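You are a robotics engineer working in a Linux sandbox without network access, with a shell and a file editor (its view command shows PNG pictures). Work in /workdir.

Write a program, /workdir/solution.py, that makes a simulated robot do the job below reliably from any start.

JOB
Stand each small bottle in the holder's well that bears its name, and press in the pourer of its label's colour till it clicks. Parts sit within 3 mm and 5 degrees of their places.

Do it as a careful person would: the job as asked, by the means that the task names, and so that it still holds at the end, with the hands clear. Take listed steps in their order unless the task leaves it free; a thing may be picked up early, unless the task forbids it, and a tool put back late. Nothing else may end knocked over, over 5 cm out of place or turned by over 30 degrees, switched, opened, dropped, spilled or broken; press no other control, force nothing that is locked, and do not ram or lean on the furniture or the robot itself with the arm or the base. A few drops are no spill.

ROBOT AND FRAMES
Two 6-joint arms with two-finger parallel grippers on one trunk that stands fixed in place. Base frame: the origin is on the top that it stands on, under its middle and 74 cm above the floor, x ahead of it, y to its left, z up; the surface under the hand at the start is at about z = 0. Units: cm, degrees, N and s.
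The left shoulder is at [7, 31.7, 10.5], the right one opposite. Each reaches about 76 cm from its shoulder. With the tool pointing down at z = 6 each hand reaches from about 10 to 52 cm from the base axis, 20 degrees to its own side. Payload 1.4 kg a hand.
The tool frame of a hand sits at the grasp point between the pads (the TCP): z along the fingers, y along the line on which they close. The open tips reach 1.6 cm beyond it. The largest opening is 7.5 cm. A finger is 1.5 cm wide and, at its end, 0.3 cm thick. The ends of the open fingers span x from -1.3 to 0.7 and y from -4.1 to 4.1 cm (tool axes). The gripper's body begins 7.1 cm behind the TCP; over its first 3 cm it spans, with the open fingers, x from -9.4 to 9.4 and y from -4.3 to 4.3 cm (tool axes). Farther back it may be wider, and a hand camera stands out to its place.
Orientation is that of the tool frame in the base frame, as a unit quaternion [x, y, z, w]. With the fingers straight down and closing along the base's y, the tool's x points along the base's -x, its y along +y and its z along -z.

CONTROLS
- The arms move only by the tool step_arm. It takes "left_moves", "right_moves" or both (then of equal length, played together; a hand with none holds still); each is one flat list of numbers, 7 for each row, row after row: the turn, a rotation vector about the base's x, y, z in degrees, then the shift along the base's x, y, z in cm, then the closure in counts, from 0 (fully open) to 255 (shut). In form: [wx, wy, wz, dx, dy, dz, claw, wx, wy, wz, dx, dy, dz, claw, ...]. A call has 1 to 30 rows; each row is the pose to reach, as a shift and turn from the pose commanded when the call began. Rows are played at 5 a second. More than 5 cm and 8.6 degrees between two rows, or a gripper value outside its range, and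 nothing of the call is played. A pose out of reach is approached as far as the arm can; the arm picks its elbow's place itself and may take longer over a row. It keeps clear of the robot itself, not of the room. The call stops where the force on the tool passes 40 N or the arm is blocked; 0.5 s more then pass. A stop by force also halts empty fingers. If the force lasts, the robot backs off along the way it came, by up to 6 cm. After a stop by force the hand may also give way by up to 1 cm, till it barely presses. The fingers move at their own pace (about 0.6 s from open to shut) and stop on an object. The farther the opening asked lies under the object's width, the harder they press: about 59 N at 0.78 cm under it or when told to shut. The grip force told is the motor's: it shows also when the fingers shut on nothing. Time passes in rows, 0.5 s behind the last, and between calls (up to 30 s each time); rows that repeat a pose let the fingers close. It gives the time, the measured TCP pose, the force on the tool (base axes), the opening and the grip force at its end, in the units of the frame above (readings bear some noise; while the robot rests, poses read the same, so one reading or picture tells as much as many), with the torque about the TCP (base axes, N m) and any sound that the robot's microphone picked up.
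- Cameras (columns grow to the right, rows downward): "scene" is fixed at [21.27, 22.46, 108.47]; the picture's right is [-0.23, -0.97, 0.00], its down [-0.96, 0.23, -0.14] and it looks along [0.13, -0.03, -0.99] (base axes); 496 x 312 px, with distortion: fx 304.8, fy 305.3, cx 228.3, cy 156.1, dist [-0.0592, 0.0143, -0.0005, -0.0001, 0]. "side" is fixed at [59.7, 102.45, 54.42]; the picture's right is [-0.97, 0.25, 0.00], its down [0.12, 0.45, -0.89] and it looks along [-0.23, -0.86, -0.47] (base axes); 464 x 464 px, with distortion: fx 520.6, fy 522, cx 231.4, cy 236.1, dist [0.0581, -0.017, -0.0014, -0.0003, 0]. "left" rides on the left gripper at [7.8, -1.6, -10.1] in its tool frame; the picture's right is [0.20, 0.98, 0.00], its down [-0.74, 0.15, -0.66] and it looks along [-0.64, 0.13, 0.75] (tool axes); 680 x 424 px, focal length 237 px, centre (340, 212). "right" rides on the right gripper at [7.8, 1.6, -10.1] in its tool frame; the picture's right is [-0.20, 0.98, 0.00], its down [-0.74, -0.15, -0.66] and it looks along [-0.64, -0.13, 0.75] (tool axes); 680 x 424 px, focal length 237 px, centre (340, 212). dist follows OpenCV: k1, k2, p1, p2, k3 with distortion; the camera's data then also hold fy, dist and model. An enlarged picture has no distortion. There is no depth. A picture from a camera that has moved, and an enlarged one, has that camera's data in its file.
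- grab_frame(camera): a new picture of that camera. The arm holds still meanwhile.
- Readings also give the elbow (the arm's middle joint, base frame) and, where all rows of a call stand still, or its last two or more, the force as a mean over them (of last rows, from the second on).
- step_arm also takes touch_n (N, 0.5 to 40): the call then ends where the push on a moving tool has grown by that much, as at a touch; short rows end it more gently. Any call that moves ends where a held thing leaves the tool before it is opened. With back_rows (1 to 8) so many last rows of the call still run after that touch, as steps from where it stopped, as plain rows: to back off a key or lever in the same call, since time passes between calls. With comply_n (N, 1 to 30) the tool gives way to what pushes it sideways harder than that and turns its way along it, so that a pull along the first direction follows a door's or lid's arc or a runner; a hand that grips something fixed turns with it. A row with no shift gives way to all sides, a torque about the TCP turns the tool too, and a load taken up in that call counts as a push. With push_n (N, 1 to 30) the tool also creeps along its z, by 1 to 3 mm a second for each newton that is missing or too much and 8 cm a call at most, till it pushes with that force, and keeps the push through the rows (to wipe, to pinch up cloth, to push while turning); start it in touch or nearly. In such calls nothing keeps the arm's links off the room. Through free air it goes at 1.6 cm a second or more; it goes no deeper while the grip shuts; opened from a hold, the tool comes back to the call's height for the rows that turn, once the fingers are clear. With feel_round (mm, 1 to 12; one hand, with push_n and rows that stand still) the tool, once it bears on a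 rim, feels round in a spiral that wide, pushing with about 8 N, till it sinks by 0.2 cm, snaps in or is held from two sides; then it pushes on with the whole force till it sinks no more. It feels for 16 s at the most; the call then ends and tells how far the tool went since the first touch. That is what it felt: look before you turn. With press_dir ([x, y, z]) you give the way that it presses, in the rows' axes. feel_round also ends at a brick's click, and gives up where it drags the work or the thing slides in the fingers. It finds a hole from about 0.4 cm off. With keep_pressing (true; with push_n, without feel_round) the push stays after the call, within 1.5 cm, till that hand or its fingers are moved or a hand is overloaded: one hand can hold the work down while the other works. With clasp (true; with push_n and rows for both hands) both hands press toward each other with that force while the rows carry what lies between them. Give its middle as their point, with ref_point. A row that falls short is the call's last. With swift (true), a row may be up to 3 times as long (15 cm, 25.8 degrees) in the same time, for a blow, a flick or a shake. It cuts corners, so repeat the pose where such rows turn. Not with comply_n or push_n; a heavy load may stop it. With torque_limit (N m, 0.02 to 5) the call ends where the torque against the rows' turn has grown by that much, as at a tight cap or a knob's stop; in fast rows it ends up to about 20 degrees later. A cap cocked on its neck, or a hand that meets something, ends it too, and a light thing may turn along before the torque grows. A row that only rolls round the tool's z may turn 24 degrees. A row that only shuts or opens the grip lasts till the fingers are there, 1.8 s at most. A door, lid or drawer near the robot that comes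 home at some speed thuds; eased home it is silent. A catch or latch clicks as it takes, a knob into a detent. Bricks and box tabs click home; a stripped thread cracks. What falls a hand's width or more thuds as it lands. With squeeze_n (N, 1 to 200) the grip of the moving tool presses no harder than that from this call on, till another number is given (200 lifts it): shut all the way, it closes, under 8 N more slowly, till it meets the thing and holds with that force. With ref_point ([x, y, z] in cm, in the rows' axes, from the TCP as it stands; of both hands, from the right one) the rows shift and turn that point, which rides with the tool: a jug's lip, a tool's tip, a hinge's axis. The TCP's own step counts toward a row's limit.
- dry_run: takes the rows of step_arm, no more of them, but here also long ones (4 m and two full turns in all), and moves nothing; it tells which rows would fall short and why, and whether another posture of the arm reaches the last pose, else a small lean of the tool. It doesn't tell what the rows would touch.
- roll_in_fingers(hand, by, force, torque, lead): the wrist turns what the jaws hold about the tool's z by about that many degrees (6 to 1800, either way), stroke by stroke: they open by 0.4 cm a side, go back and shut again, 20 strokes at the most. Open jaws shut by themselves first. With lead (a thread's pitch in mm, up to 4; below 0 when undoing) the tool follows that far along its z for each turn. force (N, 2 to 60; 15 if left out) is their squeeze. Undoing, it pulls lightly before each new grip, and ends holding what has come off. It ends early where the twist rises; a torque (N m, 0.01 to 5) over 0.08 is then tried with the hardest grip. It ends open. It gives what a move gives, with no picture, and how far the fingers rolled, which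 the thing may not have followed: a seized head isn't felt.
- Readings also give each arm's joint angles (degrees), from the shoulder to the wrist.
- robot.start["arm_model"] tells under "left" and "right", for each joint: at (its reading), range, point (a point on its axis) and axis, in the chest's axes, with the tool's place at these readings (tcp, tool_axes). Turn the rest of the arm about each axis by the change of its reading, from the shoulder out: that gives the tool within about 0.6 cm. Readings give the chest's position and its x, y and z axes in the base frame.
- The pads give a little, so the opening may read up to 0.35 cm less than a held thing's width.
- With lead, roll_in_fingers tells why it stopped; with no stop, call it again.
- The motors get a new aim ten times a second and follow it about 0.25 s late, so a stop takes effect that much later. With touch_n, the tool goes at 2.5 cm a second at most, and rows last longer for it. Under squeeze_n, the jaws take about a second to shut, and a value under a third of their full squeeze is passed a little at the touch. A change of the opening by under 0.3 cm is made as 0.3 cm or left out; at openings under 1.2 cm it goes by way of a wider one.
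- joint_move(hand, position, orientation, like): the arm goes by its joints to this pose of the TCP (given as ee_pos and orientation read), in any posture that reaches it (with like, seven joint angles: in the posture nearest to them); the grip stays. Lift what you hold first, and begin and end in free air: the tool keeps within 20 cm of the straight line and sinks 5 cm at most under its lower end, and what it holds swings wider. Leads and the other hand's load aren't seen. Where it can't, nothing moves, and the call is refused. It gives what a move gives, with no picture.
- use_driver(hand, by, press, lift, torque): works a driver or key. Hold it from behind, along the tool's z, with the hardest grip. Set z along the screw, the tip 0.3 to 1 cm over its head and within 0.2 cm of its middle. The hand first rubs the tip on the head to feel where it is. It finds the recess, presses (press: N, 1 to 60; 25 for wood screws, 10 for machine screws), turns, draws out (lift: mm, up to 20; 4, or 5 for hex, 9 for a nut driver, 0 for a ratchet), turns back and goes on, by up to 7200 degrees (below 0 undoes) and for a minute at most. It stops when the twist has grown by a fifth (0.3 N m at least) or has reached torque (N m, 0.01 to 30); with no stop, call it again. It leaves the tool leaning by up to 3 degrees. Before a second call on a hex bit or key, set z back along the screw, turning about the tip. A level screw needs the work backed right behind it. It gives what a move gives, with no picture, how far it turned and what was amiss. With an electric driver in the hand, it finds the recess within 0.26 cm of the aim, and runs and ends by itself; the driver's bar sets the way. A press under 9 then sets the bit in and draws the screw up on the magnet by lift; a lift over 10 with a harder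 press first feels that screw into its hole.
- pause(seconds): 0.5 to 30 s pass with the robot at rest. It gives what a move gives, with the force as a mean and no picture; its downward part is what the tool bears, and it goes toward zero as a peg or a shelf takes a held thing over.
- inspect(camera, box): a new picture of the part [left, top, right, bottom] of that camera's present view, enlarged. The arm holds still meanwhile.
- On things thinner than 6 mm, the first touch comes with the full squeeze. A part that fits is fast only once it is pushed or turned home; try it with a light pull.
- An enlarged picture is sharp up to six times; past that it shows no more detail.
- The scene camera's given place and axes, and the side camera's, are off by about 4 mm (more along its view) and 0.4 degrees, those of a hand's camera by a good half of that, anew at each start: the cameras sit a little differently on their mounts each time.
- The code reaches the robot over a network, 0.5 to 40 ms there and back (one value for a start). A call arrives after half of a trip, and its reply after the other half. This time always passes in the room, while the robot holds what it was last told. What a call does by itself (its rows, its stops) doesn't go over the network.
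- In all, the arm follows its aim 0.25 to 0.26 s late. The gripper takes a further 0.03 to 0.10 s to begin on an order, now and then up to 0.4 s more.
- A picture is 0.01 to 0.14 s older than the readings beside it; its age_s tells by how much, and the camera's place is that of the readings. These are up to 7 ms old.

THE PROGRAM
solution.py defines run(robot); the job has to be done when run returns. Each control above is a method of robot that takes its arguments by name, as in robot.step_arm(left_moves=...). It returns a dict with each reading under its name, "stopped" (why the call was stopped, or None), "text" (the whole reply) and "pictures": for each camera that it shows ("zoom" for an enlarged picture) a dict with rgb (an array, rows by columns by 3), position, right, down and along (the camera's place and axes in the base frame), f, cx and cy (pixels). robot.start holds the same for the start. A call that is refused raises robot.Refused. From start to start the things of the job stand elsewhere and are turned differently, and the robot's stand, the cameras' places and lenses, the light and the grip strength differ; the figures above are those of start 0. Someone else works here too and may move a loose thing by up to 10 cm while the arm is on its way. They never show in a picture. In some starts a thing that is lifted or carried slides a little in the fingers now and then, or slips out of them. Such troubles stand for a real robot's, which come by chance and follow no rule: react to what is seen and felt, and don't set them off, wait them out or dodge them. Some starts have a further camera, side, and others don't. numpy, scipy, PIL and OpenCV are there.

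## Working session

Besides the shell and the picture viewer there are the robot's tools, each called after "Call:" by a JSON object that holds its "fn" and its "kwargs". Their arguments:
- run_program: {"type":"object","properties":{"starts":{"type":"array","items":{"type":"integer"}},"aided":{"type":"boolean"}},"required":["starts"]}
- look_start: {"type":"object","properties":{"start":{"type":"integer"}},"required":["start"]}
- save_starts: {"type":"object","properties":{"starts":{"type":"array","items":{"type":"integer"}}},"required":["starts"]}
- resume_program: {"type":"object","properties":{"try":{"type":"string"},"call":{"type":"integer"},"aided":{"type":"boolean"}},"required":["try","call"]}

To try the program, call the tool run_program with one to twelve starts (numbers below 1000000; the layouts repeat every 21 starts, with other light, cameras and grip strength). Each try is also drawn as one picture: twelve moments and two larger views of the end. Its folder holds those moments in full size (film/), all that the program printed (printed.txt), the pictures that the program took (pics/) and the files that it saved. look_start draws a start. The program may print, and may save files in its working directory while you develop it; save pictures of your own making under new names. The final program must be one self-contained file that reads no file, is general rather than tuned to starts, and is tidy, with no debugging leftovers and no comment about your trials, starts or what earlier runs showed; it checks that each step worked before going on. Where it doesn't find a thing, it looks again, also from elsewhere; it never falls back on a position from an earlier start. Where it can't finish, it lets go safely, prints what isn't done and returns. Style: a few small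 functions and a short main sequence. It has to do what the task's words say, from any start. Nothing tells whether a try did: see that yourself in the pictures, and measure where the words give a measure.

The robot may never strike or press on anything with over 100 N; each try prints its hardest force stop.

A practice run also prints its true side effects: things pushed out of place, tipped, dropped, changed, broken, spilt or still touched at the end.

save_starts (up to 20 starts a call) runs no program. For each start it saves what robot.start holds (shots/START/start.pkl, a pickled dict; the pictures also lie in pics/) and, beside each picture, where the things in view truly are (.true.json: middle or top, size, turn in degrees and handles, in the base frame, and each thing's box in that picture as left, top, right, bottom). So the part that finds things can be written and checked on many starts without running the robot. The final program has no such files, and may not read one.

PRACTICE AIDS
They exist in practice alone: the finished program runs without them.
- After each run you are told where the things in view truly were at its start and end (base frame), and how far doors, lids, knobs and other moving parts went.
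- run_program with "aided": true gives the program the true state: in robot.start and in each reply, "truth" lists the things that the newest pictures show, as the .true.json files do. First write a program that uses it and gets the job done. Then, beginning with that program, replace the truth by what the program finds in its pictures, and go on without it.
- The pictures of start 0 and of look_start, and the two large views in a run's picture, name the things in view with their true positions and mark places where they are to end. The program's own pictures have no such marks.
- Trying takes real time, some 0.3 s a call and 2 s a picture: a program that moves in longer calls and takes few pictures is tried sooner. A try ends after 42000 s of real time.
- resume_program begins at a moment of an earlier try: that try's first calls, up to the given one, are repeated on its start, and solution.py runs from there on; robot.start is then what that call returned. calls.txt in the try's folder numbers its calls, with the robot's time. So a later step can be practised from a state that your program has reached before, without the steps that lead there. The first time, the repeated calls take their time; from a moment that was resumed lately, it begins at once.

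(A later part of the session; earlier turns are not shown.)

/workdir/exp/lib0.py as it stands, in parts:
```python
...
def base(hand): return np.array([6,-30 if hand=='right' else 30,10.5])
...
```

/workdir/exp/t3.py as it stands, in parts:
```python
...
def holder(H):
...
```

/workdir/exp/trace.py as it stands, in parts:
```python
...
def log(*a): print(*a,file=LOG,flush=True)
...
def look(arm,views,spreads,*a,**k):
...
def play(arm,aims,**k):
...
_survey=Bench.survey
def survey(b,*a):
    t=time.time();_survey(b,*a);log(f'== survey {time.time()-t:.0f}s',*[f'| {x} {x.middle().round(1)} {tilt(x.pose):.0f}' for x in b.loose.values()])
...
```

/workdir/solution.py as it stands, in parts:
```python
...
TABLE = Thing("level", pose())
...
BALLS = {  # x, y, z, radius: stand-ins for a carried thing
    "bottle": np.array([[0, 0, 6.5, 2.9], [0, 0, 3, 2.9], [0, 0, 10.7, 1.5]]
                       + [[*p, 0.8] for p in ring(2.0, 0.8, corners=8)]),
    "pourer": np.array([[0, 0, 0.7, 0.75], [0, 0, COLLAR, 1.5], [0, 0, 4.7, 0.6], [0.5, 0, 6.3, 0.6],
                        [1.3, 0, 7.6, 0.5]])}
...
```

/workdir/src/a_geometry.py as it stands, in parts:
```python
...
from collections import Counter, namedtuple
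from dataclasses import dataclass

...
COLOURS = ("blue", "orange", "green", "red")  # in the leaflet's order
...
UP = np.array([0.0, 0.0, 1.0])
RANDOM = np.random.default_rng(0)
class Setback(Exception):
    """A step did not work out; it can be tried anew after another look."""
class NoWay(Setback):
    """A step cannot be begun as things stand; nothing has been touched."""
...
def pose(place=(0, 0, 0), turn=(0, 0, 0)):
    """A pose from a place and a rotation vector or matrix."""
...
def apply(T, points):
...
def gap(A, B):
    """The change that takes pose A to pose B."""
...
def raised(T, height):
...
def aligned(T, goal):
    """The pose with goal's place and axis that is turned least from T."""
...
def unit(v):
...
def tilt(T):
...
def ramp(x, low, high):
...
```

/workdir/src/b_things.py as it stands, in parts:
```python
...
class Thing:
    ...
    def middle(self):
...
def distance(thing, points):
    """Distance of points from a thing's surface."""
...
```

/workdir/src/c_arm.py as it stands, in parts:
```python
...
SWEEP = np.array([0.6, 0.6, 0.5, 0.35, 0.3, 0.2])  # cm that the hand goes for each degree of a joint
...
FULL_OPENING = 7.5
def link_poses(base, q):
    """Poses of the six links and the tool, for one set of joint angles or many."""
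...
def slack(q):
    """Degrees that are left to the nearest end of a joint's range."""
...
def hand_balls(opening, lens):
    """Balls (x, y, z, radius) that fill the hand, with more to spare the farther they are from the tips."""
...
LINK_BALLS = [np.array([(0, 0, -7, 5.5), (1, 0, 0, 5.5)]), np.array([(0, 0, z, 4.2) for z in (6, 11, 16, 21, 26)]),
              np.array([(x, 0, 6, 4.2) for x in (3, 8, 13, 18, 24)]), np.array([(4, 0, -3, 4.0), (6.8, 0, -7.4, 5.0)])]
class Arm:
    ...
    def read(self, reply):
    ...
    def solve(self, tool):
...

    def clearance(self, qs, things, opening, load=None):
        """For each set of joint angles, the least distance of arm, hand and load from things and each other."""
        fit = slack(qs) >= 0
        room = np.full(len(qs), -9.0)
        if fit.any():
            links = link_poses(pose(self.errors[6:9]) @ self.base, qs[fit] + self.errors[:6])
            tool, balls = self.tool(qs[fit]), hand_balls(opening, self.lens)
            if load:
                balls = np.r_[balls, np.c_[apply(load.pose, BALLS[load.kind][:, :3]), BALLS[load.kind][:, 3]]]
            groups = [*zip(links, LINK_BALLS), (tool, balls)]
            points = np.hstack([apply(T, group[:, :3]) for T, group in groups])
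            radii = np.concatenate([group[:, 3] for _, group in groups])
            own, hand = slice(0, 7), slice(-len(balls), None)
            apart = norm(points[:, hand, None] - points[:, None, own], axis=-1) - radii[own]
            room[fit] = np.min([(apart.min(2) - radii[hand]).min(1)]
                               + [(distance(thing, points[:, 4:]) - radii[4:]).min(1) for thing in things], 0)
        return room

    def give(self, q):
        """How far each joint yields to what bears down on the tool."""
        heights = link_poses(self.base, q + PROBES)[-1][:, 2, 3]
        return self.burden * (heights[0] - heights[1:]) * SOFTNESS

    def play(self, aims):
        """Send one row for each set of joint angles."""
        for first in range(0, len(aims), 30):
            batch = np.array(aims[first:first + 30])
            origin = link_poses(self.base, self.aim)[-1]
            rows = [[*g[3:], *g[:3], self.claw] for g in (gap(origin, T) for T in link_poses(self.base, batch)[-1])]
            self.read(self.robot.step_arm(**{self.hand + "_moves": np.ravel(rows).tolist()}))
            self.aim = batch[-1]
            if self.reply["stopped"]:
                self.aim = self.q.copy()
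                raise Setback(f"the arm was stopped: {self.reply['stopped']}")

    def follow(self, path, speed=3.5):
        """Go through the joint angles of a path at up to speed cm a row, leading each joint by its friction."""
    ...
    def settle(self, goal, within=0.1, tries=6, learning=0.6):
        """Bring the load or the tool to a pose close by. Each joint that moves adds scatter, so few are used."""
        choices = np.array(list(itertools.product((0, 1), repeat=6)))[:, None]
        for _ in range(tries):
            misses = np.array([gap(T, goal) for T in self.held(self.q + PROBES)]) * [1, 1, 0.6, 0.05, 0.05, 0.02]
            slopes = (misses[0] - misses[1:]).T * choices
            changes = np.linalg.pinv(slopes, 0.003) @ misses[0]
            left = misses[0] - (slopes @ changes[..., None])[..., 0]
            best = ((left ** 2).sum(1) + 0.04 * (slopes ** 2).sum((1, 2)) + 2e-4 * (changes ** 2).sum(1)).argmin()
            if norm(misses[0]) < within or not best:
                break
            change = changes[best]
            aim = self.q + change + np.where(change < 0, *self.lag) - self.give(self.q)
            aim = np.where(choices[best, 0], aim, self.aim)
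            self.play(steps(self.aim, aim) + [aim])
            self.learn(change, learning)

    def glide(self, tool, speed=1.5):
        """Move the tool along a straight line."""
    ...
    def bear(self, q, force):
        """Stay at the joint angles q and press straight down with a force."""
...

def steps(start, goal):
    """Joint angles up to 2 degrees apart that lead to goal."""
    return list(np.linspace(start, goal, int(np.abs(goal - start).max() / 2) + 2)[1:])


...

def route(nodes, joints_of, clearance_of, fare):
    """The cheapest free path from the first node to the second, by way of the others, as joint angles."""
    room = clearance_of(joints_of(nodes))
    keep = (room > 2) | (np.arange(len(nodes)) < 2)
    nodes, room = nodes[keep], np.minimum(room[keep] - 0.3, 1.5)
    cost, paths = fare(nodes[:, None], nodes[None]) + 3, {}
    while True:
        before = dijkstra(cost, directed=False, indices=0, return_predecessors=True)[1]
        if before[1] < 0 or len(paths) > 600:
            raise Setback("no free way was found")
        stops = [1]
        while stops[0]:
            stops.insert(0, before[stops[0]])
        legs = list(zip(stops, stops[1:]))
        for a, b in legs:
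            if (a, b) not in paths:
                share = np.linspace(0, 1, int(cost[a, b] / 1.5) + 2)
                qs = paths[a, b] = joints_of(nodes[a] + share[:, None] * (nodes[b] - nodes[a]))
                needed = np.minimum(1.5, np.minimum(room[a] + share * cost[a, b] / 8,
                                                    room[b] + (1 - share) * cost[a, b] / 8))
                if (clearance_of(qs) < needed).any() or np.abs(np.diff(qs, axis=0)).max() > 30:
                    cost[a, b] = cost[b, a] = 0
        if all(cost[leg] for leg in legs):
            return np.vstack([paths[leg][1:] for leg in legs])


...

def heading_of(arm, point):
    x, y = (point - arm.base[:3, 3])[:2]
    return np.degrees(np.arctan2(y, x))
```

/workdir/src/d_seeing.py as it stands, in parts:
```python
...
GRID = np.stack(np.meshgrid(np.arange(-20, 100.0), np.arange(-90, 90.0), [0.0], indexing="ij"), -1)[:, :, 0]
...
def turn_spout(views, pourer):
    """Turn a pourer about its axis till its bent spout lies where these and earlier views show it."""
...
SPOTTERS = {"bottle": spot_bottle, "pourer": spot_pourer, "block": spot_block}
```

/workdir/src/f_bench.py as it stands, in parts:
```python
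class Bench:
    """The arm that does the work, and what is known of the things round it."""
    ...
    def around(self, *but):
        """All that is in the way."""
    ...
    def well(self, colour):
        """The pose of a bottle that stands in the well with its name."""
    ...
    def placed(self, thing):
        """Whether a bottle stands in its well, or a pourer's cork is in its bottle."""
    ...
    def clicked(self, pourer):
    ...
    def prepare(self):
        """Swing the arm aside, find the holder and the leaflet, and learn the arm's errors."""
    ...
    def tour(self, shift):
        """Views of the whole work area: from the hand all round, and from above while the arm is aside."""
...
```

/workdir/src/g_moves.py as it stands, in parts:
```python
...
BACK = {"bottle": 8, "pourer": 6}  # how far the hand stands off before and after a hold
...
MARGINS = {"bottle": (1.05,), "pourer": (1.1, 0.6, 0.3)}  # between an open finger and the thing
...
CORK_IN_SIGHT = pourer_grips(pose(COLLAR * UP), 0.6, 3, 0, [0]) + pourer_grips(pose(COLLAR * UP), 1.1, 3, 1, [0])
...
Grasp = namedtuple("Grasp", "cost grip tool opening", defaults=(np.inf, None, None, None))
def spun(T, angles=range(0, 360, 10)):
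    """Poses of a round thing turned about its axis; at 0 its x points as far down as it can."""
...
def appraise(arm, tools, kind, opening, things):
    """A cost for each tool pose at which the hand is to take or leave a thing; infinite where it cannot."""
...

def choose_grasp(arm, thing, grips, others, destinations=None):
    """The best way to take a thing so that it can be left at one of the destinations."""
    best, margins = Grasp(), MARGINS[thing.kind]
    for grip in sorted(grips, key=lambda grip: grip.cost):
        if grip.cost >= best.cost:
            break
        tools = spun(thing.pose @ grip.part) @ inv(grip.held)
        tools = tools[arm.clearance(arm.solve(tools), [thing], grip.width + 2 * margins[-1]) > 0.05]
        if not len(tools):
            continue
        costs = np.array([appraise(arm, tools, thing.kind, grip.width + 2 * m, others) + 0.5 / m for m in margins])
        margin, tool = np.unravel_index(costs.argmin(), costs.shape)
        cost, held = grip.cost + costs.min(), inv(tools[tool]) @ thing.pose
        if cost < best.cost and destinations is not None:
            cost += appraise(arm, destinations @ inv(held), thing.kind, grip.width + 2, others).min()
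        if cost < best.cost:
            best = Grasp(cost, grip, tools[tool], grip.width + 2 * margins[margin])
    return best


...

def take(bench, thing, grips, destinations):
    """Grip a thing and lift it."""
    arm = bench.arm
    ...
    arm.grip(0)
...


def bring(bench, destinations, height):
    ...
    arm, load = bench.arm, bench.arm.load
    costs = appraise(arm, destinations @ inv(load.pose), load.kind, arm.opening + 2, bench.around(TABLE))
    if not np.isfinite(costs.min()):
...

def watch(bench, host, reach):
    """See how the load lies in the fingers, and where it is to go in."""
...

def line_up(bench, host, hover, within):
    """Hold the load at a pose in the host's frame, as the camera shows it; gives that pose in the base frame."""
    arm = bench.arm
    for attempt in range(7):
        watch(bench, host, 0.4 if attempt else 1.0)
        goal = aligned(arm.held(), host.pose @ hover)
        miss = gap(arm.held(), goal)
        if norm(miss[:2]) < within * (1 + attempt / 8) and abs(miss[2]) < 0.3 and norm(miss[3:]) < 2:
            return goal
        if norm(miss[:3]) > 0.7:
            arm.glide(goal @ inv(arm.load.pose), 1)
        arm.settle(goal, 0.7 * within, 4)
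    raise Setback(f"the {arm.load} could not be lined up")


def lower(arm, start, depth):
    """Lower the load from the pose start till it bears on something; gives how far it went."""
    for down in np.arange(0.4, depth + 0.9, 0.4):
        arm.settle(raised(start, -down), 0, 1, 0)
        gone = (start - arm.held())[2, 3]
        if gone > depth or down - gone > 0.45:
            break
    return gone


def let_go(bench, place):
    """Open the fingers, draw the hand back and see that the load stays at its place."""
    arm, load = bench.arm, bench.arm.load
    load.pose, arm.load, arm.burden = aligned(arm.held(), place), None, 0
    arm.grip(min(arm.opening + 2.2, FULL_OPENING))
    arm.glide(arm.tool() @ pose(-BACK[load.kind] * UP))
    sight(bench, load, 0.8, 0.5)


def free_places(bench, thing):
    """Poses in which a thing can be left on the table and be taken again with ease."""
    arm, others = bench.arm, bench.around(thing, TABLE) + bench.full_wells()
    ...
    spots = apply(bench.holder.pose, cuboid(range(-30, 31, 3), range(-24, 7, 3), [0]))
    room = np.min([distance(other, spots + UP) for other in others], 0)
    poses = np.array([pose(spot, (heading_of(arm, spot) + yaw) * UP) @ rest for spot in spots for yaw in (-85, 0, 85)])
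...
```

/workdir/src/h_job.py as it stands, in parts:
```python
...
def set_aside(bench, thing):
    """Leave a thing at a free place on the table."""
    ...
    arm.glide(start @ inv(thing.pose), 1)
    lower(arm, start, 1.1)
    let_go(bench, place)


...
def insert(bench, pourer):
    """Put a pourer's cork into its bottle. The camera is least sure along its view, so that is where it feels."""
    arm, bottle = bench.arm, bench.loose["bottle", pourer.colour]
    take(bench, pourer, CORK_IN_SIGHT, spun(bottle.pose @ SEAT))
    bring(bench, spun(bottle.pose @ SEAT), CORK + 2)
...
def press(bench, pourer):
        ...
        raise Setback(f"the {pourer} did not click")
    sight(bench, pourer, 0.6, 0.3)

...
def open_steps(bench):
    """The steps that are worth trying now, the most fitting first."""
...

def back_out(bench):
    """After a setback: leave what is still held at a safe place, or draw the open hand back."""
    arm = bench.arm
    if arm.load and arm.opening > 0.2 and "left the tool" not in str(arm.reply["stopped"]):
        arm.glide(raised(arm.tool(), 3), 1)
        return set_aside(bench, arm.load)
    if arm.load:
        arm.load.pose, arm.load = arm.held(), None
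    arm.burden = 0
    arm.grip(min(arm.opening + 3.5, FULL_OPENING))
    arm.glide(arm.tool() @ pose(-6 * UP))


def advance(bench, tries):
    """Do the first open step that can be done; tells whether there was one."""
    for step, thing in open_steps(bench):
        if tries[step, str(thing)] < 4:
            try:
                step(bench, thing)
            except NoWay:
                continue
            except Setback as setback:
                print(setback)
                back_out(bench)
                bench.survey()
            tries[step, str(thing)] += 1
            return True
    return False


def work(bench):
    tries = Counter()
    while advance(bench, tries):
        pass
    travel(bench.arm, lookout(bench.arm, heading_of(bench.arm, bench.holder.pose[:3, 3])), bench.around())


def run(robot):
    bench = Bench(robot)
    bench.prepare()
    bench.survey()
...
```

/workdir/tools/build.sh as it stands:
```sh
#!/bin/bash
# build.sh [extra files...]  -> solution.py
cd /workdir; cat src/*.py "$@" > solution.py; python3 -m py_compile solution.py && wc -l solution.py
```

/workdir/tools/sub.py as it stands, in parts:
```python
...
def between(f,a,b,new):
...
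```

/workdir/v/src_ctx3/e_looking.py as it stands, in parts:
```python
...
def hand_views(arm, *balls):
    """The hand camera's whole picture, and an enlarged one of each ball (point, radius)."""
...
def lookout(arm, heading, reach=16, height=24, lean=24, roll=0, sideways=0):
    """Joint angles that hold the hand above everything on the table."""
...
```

```bash
cd /workdir; python3 - <<'E'
from tools.sub import *
between('c','    def clearance','    def give','''    def rooms(self, qs, things, opening, load=None):
        """For each set of joint angles: the room in the joints' ranges, round the hand, and to each thing."""
        fit = slack(qs) > -3
        rooms = np.full((len(qs), len(things) + 2), -9.0)
        if fit.any():
            links = link_poses(pose(self.errors[6:9]) @ self.base, qs[fit] + self.errors[:6])
            tool, balls = self.tool(qs[fit]), hand_balls(opening, self.lens)
            if load:
                balls = np.r_[balls, np.c_[apply(load.pose, BALLS[load.kind][:, :3]), BALLS[load.kind][:, 3]]]
            groups = [*zip(links, LINK_BALLS), (tool, balls)]
            points = np.hstack([apply(T, group[:, :3]) for T, group in groups])
            radii = np.concatenate([group[:, 3] for _, group in groups])
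            own, hand = slice(0, 7), slice(-len(balls), None)
            apart = norm(points[:, hand, None] - points[:, None, own], axis=-1) - radii[own]
            rooms[fit] = np.transpose([slack(qs[fit]) + 2, (apart.min(2) - radii[hand]).min(1)]
                                      + [(distance(thing, points[:, 4:]) - radii[4:]).min(1) for thing in things])
        return rooms

    def clearance(self, qs, things, opening):
        return self.rooms(qs, things, opening).min(1)

''')
sub('c','''            self.read(self.robot.step_arm(**{self.hand + "_moves": np.ravel(rows).tolist()}))
''','''            try:
                self.read(self.robot.step_arm(**{self.hand + "_moves": np.ravel(rows).tolist()}))
            except self.robot.Refused as refusal:
                raise Setback(f"a move was refused: {refusal}") from None
''')
sub('c','0.04 * (slopes ** 2)','0.025 * (slopes ** 2)')
sub('c','''            self.play(steps(self.aim, aim) + [aim])
''','''            self.play(steps(self.aim, aim, 6) + [aim])
''')
between('c','def steps','def line','''def steps(start, goal, least=1):
    """Joint angles up to 2 degrees apart that lead to goal."""
    return list(np.linspace(start, goal, int(np.abs(goal - start).max() / 2) + least + 1)[1:])


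''')
between('c','def route','def heading_of','''def route(nodes, tolls, scale, joints_of, rooms_of):
    """The cheapest free path from the first node to the second, by way of the others, as joint angles."""
    rooms = rooms_of(joints_of(nodes))
    keep = (rooms.min(1) > 2) | (np.arange(len(nodes)) < 2)
    nodes, tolls, rooms = nodes[keep], tolls[keep], np.minimum(rooms[keep] - 0.3, 1.5)
    lengths = norm((nodes[:, None] - nodes) * scale, axis=-1) + 3
    cost, paths = lengths * (1 + tolls[:, None] + tolls), {}
    while True:
        before = dijkstra(cost, directed=False, indices=0, return_predecessors=True)[1]
        if before[1] < 0 or len(paths) > 600:
            raise Setback("no free way was found")
        stops = [1]
        while stops[0]:
            stops.insert(0, before[stops[0]])
        legs = list(zip(stops, stops[1:]))
        for a, b in legs:
            if (a, b) not in paths:
                gone = np.linspace(0, lengths[a, b], int(lengths[a, b] / 1.5) + 2)[:, None]
                qs = paths[a, b] = joints_of(nodes[a] + gone / gone[-1] * (nodes[b] - nodes[a]))
                needed = np.minimum(1.5, np.minimum(rooms[a] + gone / 8, rooms[b] + gone[::-1] / 8))
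                if (rooms_of(qs) < needed).any() or np.abs(np.diff(qs, axis=0)).max() > 30:
                    cost[a, b] = cost[b, a] = 0
        if all(cost[leg] for leg in legs):
            return np.vstack([paths[leg][1:] for leg in legs])


def travel(arm, goal, things):
    """Take the hand, and a pourer in it, to the joint angles goal, rather over things than between them."""
    nodes = arm.q + np.clip(RANDOM.uniform(-0.3, 1.3, (500, 1)), 0, 1) * (goal - arm.q)
    nodes += RANDOM.normal([0, -32, -8, -36, 0, 0], [16, 24, 24, 32, 26, 26], (500, 6)) * RANDOM.random((500, 1))
    nodes = np.vstack([arm.q, goal, nodes])
    arm.follow(route(nodes, ramp(arm.tool(nodes)[:, 2, 3], 16, 8), SWEEP, lambda qs: qs,
                     lambda qs: arm.rooms(qs, things, arm.opening, arm.load)))
    arm.drift = np.eye(4)


def carry(arm, goal, things):
    """Take an upright bottle to the tool pose goal, without tipping it and as low as the way allows."""
    def polar(tool):
        foot = (tool @ arm.load.pose)[:3, 3]
        heading = heading_of(arm, foot)
        swing = (np.degrees(np.arctan2(-tool[0, 1], tool[1, 1])) - heading + 180) % 360 - 180
        return np.array([heading, norm((foot - arm.base[:3, 3])[:2]), foot[2], swing])

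    def frame(node):
        return pose([*arm.base[:2, 3], 0], node[0] * UP) @ pose((node[1], 0, node[2]), node[3] * UP)

    ends = np.array([polar(arm.tool()), polar(goal)])
    held = inv(frame(ends[1])) @ goal
    nodes = ends[0] + RANDOM.random((600, 1)) * (ends[1] - ends[0]) + RANDOM.normal(0, [12, 8, 0, 15], (600, 4))
    nodes[:, 2] = 2.5 + 16 * RANDOM.random(600) ** 2
    arm.follow(route(np.vstack([ends, nodes]), np.zeros(602), [0.65, 1, 2, 0.3],
                     lambda nodes: arm.solve(np.array([frame(node) for node in nodes]) @ held),
                     lambda qs: arm.rooms(qs, things, arm.opening, arm.load)), 2.5)
    arm.drift = np.eye(4)


''')
between('f','    def survey',None,'''    def survey(self, doubted=None):
        """Find all things anew that are not known to be in place; look again from elsewhere while one is missing."""
        views, places = [], GRID[norm(GRID - self.arm.base[:3, 3], axis=-1) < 80]
        kept = {key: thing for key, thing in self.loose.items() if thing is not doubted and self.placed(thing)}
        for shift in (0, 18, -18):
            views += self.tour(shift)
            self.loose = {}
            for kind, colour in [("block", None), *itertools.product(("bottle", "pourer"), COLOURS)]:
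                thing, sureness = kept.get((kind, colour)), np.inf
                if not thing:
                    thing, sureness = SPOTTERS[kind](views, colour, places, self.around(TABLE))
                if sureness > 1:
                    self.loose[kind, colour] = thing
            if len(self.loose) == 9:
                break


''')
between('g','def choose_grasp','def take','''def choose_grasp(arm, thing, grips, others, destinations=None, inertia=0):
    """The best way to take a thing so that it can be left at one of the destinations.

    inertia is the cost of turning the hand away from where it stands.
    """
    best, margins = Grasp(), MARGINS[thing.kind]
    for grip in sorted(grips, key=lambda grip: grip.cost):
        if grip.cost >= best.cost:
            break
        tools = spun(thing.pose @ grip.part) @ inv(grip.held)
        tools = tools[arm.clearance(arm.solve(tools), [thing], grip.width + 2 * margins[-1]) > 0.05]
        if not len(tools):
            continue
        costs = np.array([appraise(arm, tools, thing.kind, grip.width + 2 * m, others) + 0.5 / m for m in margins])
        costs += inertia * (np.degrees(Rotation.from_matrix((inv(arm.tool()) @ tools)[:, :3, :3]).magnitude()) > 15)
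        margin, tool = np.unravel_index(costs.argmin(), costs.shape)
        cost, held = grip.cost + costs.min(), inv(tools[tool]) @ thing.pose
        if cost < best.cost and destinations is not None:
            cost += appraise(arm, destinations @ inv(held), thing.kind, grip.width + 2, others).min()
        if cost < best.cost:
            best = Grasp(cost, grip, tools[tool], grip.width + 2 * margins[margin])
    return best


def sight(bench, thing, spread):
    """Look at a thing from close by, and correct its pose, its neighbours' and the hand's; gives the views."""
    arm, spreads, expected = bench.arm, {bench.holder: None}, thing.pose
    for other in bench.loose.values():
        if distance(other, thing.middle()) < 6:
            spreads[other] = (0.3, 0.3, 0.03, 0.1, 0.1, 2)
    for spread in (spread, 2):
        if thing.kind == "bottle":
            spreads[thing] = (spread, spread, 0.03, 0.5, 0.5, 0.1)
        elif thing.middle()[2] < 2:
            spreads[thing] = (spread, spread, 0.03, 0.5, 0.5, 10 * spread)
        else:
            spreads[thing] = (spread, spread, spread, 5, 5, 0.1 + tilt(thing.pose) / 10)
        views = hand_views(arm, (thing.middle(), spread + (6.5 if thing.kind == "bottle" else 4.5)))
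        if look(arm, views, spreads, (0.25, 0.4), 1.5 * spread)[0][thing][:, 0].max() > 0.3:
            return views
        thing.pose = expected
    raise Setback(f"the {thing} is not where it was")


def reach_for(bench, thing, grips, destinations=None):
    """Put the open fingers round a thing, looking at it again on the way; gives the grip."""
    arm, stand_off = bench.arm, pose(-BACK[thing.kind] * UP)
    for attempt in range(5):
        _, grip, tool, opening = choose_grasp(arm, thing, grips, bench.around(thing, TABLE), destinations, attempt)
        if not grip:
            raise NoWay(f"there is no way to reach the {thing}")
        arm.grip(opening)
        miss = gap(arm.tool(), tool @ stand_off)
        if attempt and norm(miss[:3]) < 3 and norm(miss[3:]) < 16:
            break
        travel(arm, arm.solve(tool @ stand_off), bench.around())
        views = sight(bench, thing, 0.7)
        if thing.kind == "pourer":
            turn_spout(views, thing)
    else:
        raise Setback(f"the hand found no good stand at the {thing}")
    arm.glide(tool @ pose(-2.5 * UP), 1.2)
    arm.settle(tool @ pose(-2.5 * UP), 0.25, 2)
    sight(bench, thing, 0.3)
    planned, tool = tool, aligned(tool @ grip.held, thing.pose @ grip.part) @ inv(grip.held)
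    if norm(gap(planned, tool) * [1, 1, 1, 0.1, 0.1, 0.1]) > 1.3:
        raise Setback(f"the {thing} has moved")
    tight = opening - grip.width < 2
    for back in (2.5, 1.7, 0.9, 0) if tight else (2.5, 0):
        arm.settle(tool @ pose(-back * UP), 0.1 if tight else 0.2, 4)
    return grip


''')
sub('g','''    costs = appraise(arm, destinations @ inv(load.pose), load.kind, arm.opening + 2, bench.around(TABLE))''','''    costs = appraise(arm, raised(destinations, 0.4) @ inv(load.pose), load.kind, arm.opening + 2, bench.around(TABLE))''')
between('g','def line_up','def free_places','''def line_up(bench, host, hover, within):
    """Hold the load at a pose in the host's frame, as the camera shows it; gives that pose in the base frame."""
    arm = bench.arm
    for attempt in range(6):
        watch(bench, host, 0.4 if attempt else 1.0)
        goal = aligned(arm.held(), host.pose @ hover)
        miss = gap(arm.held(), goal)
        if attempt and norm(miss * [1, 1, 0.3, 0.04, 0.04, 0]) < within * (1 + attempt / 4):
            break
        if norm(miss[:3]) > 0.7:
            arm.glide(goal @ inv(arm.load.pose), 1)
        arm.settle(goal, 0.7 * within, 4)
    return goal


def lower(arm, start, depth):
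    """Lower the load from the pose start till it bears on something; gives how far it went."""
    for down in np.arange(0.4, depth + 1.3, 0.4):
        arm.settle(raised(start, -down), 0, 1, 0)
        gone = (start - arm.held())[2, 3]
        if gone > depth or down - gone > 0.7:
            break
    return gone


def let_go(bench, place):
    """Open the fingers, draw the hand back and see that the load stays at its place."""
    arm, load = bench.arm, bench.arm.load
    arm.bear(arm.q, 0)
    load.pose, arm.load = aligned(arm.held(), place), None
    arm.grip(min(arm.opening + 2.2, FULL_OPENING))
    arm.glide(arm.tool() @ pose(-BACK[load.kind] * UP))
    sight(bench, load, 0.5)


''')
sub('g','''    room = np.min([distance(other, spots + UP)''','''    ahead = spots - arm.base[:3, 3]
    spots = spots[unit(ahead[:, :2]) @ unit((bench.holder.pose - arm.base)[:2, 3]) > 0.5]
    room = np.min([distance(other, spots + UP)''')
sub('h','    sight(bench, pourer, 0.6, 0.3)','    sight(bench, pourer, 0.4)')
sub('h','''    take(bench, pourer, CORK_IN_SIGHT''','''    bottle.pose = bench.well(bottle.colour)
    take(bench, pourer, CORK_IN_SIGHT''')
sub('h','''    lower(arm, start, 1.1)
''','''    lower(arm, start, 1.1)
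    thing.votes = 0
''')
between('h','def back_out',None,'''def back_out(bench):
    """Leave what is still held at a free place, or at least on what is under it, and draw the open hand back."""
    arm = bench.arm
    if arm.load and arm.opening > 0.2 and "left the tool" not in str(arm.reply["stopped"]):
        with suppress(Setback):
            arm.glide(raised(arm.tool(), 2.5), 1)
        for _ in range(2):
            with suppress(Setback):
                if arm.load:
                    return set_aside(bench, arm.load)
        with suppress(Setback):
            if arm.load and arm.opening > 0.2:
                lower(arm, arm.held(), 20)
    if arm.load:
        arm.load.pose, arm.load = arm.held(), None
    with suppress(Setback):
        arm.bear(arm.q, 0)
        arm.grip(min(arm.opening + 3.5, FULL_OPENING))
        for _ in range(2):
            arm.glide(arm.tool() @ pose(-3 * UP))


def recover(bench, doubted):
    """After a setback: get the hand empty and clear, and look at everything anew."""
    for _ in range(3):
        back_out(bench)
        with suppress(Setback):
            return bench.survey(doubted)
    raise Setback("the hand cannot get clear to look round")


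def advance(bench, tries):
    """Do the first open step that can be done; tells whether there was one."""
    for step, thing in open_steps(bench):
        if tries[step, str(thing)] < 5:
            try:
                step(bench, thing)
            except NoWay:
                continue
            except Setback as setback:
                print(f"Setback: {setback}.")
                recover(bench, thing)
            tries[step, str(thing)] += 1
            return True
    return False


def work(bench):
    tries = Counter()
    while advance(bench, tries):
        pass
    travel(bench.arm, lookout(bench.arm, heading_of(bench.arm, bench.holder.pose[:3, 3])), bench.around())


def report(bench):
    for colour in COLOURS:
        bottle, pourer = (bench.loose.get((kind, colour)) for kind in ("bottle", "pourer"))
        if not bench.placed(bottle):
            print(f"Not done: the {colour} bottle is not in its well.")
        if not (bench.placed(pourer) and bench.clicked(pourer)):
            print(f"Not done: the {colour} pourer has not clicked into its bottle.")


def run(robot):
    bench = Bench(robot)
    try:
        bench.prepare()
        bench.survey()
        work(bench)
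    except Setback as setback:
        print(f"Stopped: {setback}.")
    report(bench)
''')
sub('a','from dataclasses','from contextlib import suppress\nfrom dataclasses')
E
tools/build.sh exp/dev.py exp/trace.py; cat > tools/sum.sh <<'E'
#!/bin/bash
# sum.sh run... : one line per step
for d in "$@"; do echo "#### $d"; grep '^>> \(set_aside\|stand\|insert\|press\|back_out\)\|^!! \(set_aside\|stand\|insert\|press\|back_out\)\|^<< lower\|^== \|heard' $d/log.txt | sed 's/^<< lower [0-9.]*s \(.\{4\}\).*/ \1/; s/^== survey \([0-9]*s\).*/ [survey \1]/; s/^[0-9].*heard.: \(.*\)}/ \1/; s/^!! [a-z_]* / !!/; s/ pourer/P/g; s/ bottle/B/g' | cut -c1-110 | tr -d '\n' | sed 's/>>/ |/g'; echo; done
E
chmod +x tools/sum.sh; tools/sum.sh runs/025_start15
```

```text
1417 solution.py
#### runs/025_start15
 [survey 30s] | set_aside blueP 1.11 | set_aside redP 0.99 !!the redP is not where it was | back_out [survey 28s] | stand blueB 3.14 | stand orangeB 2.96 | stand greenB 3.10 | stand redB !!the redB could not be lined up | back_out | set_aside redB 1.00 [survey 24s] | stand redB 1.94 !!the redB did not go into its well | back_out | set_aside redB 1.07 [survey 24s] | stand redB 2.92 | insert blueP 2.23 | press blueP !!the hand found no good stand at the blueP | back_out !!a pose is out of reach== end 461s 409 calls
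```

```bash
cd /workdir; wc -l src/*.py solution.py; cat tools/build.sh tools/sum.sh; ls runs | tail -8
```

```text
    88 src/a_geometry.py
    96 src/b_things.py
   278 src/c_arm.py
   270 src/d_seeing.py
   115 src/e_looking.py
    94 src/f_bench.py
   212 src/g_moves.py
   166 src/h_job.py
  1417 solution.py
  2736 total
#!/bin/bash
# build.sh [extra files...]  -> solution.py
cd /workdir; cat src/*.py "$@" > solution.py; python3 -m py_compile solution.py && wc -l solution.py
#!/bin/bash
# sum.sh run... : one line per step
for d in "$@"; do echo "#### $d"; grep '^>> \(set_aside\|stand\|insert\|press\|back_out\)\|^!! \(set_aside\|stand\|insert\|press\|back_out\)\|^<< lower\|^== \|heard' $d/log.txt | sed 's/^<< lower [0-9.]*s \(.\{4\}\).*/ \1/; s/^== survey \([0-9]*s\).*/ [survey \1]/; s/^[0-9].*heard.: \(.*\)}/ \1/; s/^!! [a-z_]* / !!/; s/ pourer/P/g; s/ bottle/B/g' | cut -c1-110 | tr -d '\n' | sed 's/>>/ |/g'; echo; done
022_start15
023_start15
024_start15
025_start0
025_start1
025_start15
025_start16
026_start15
```

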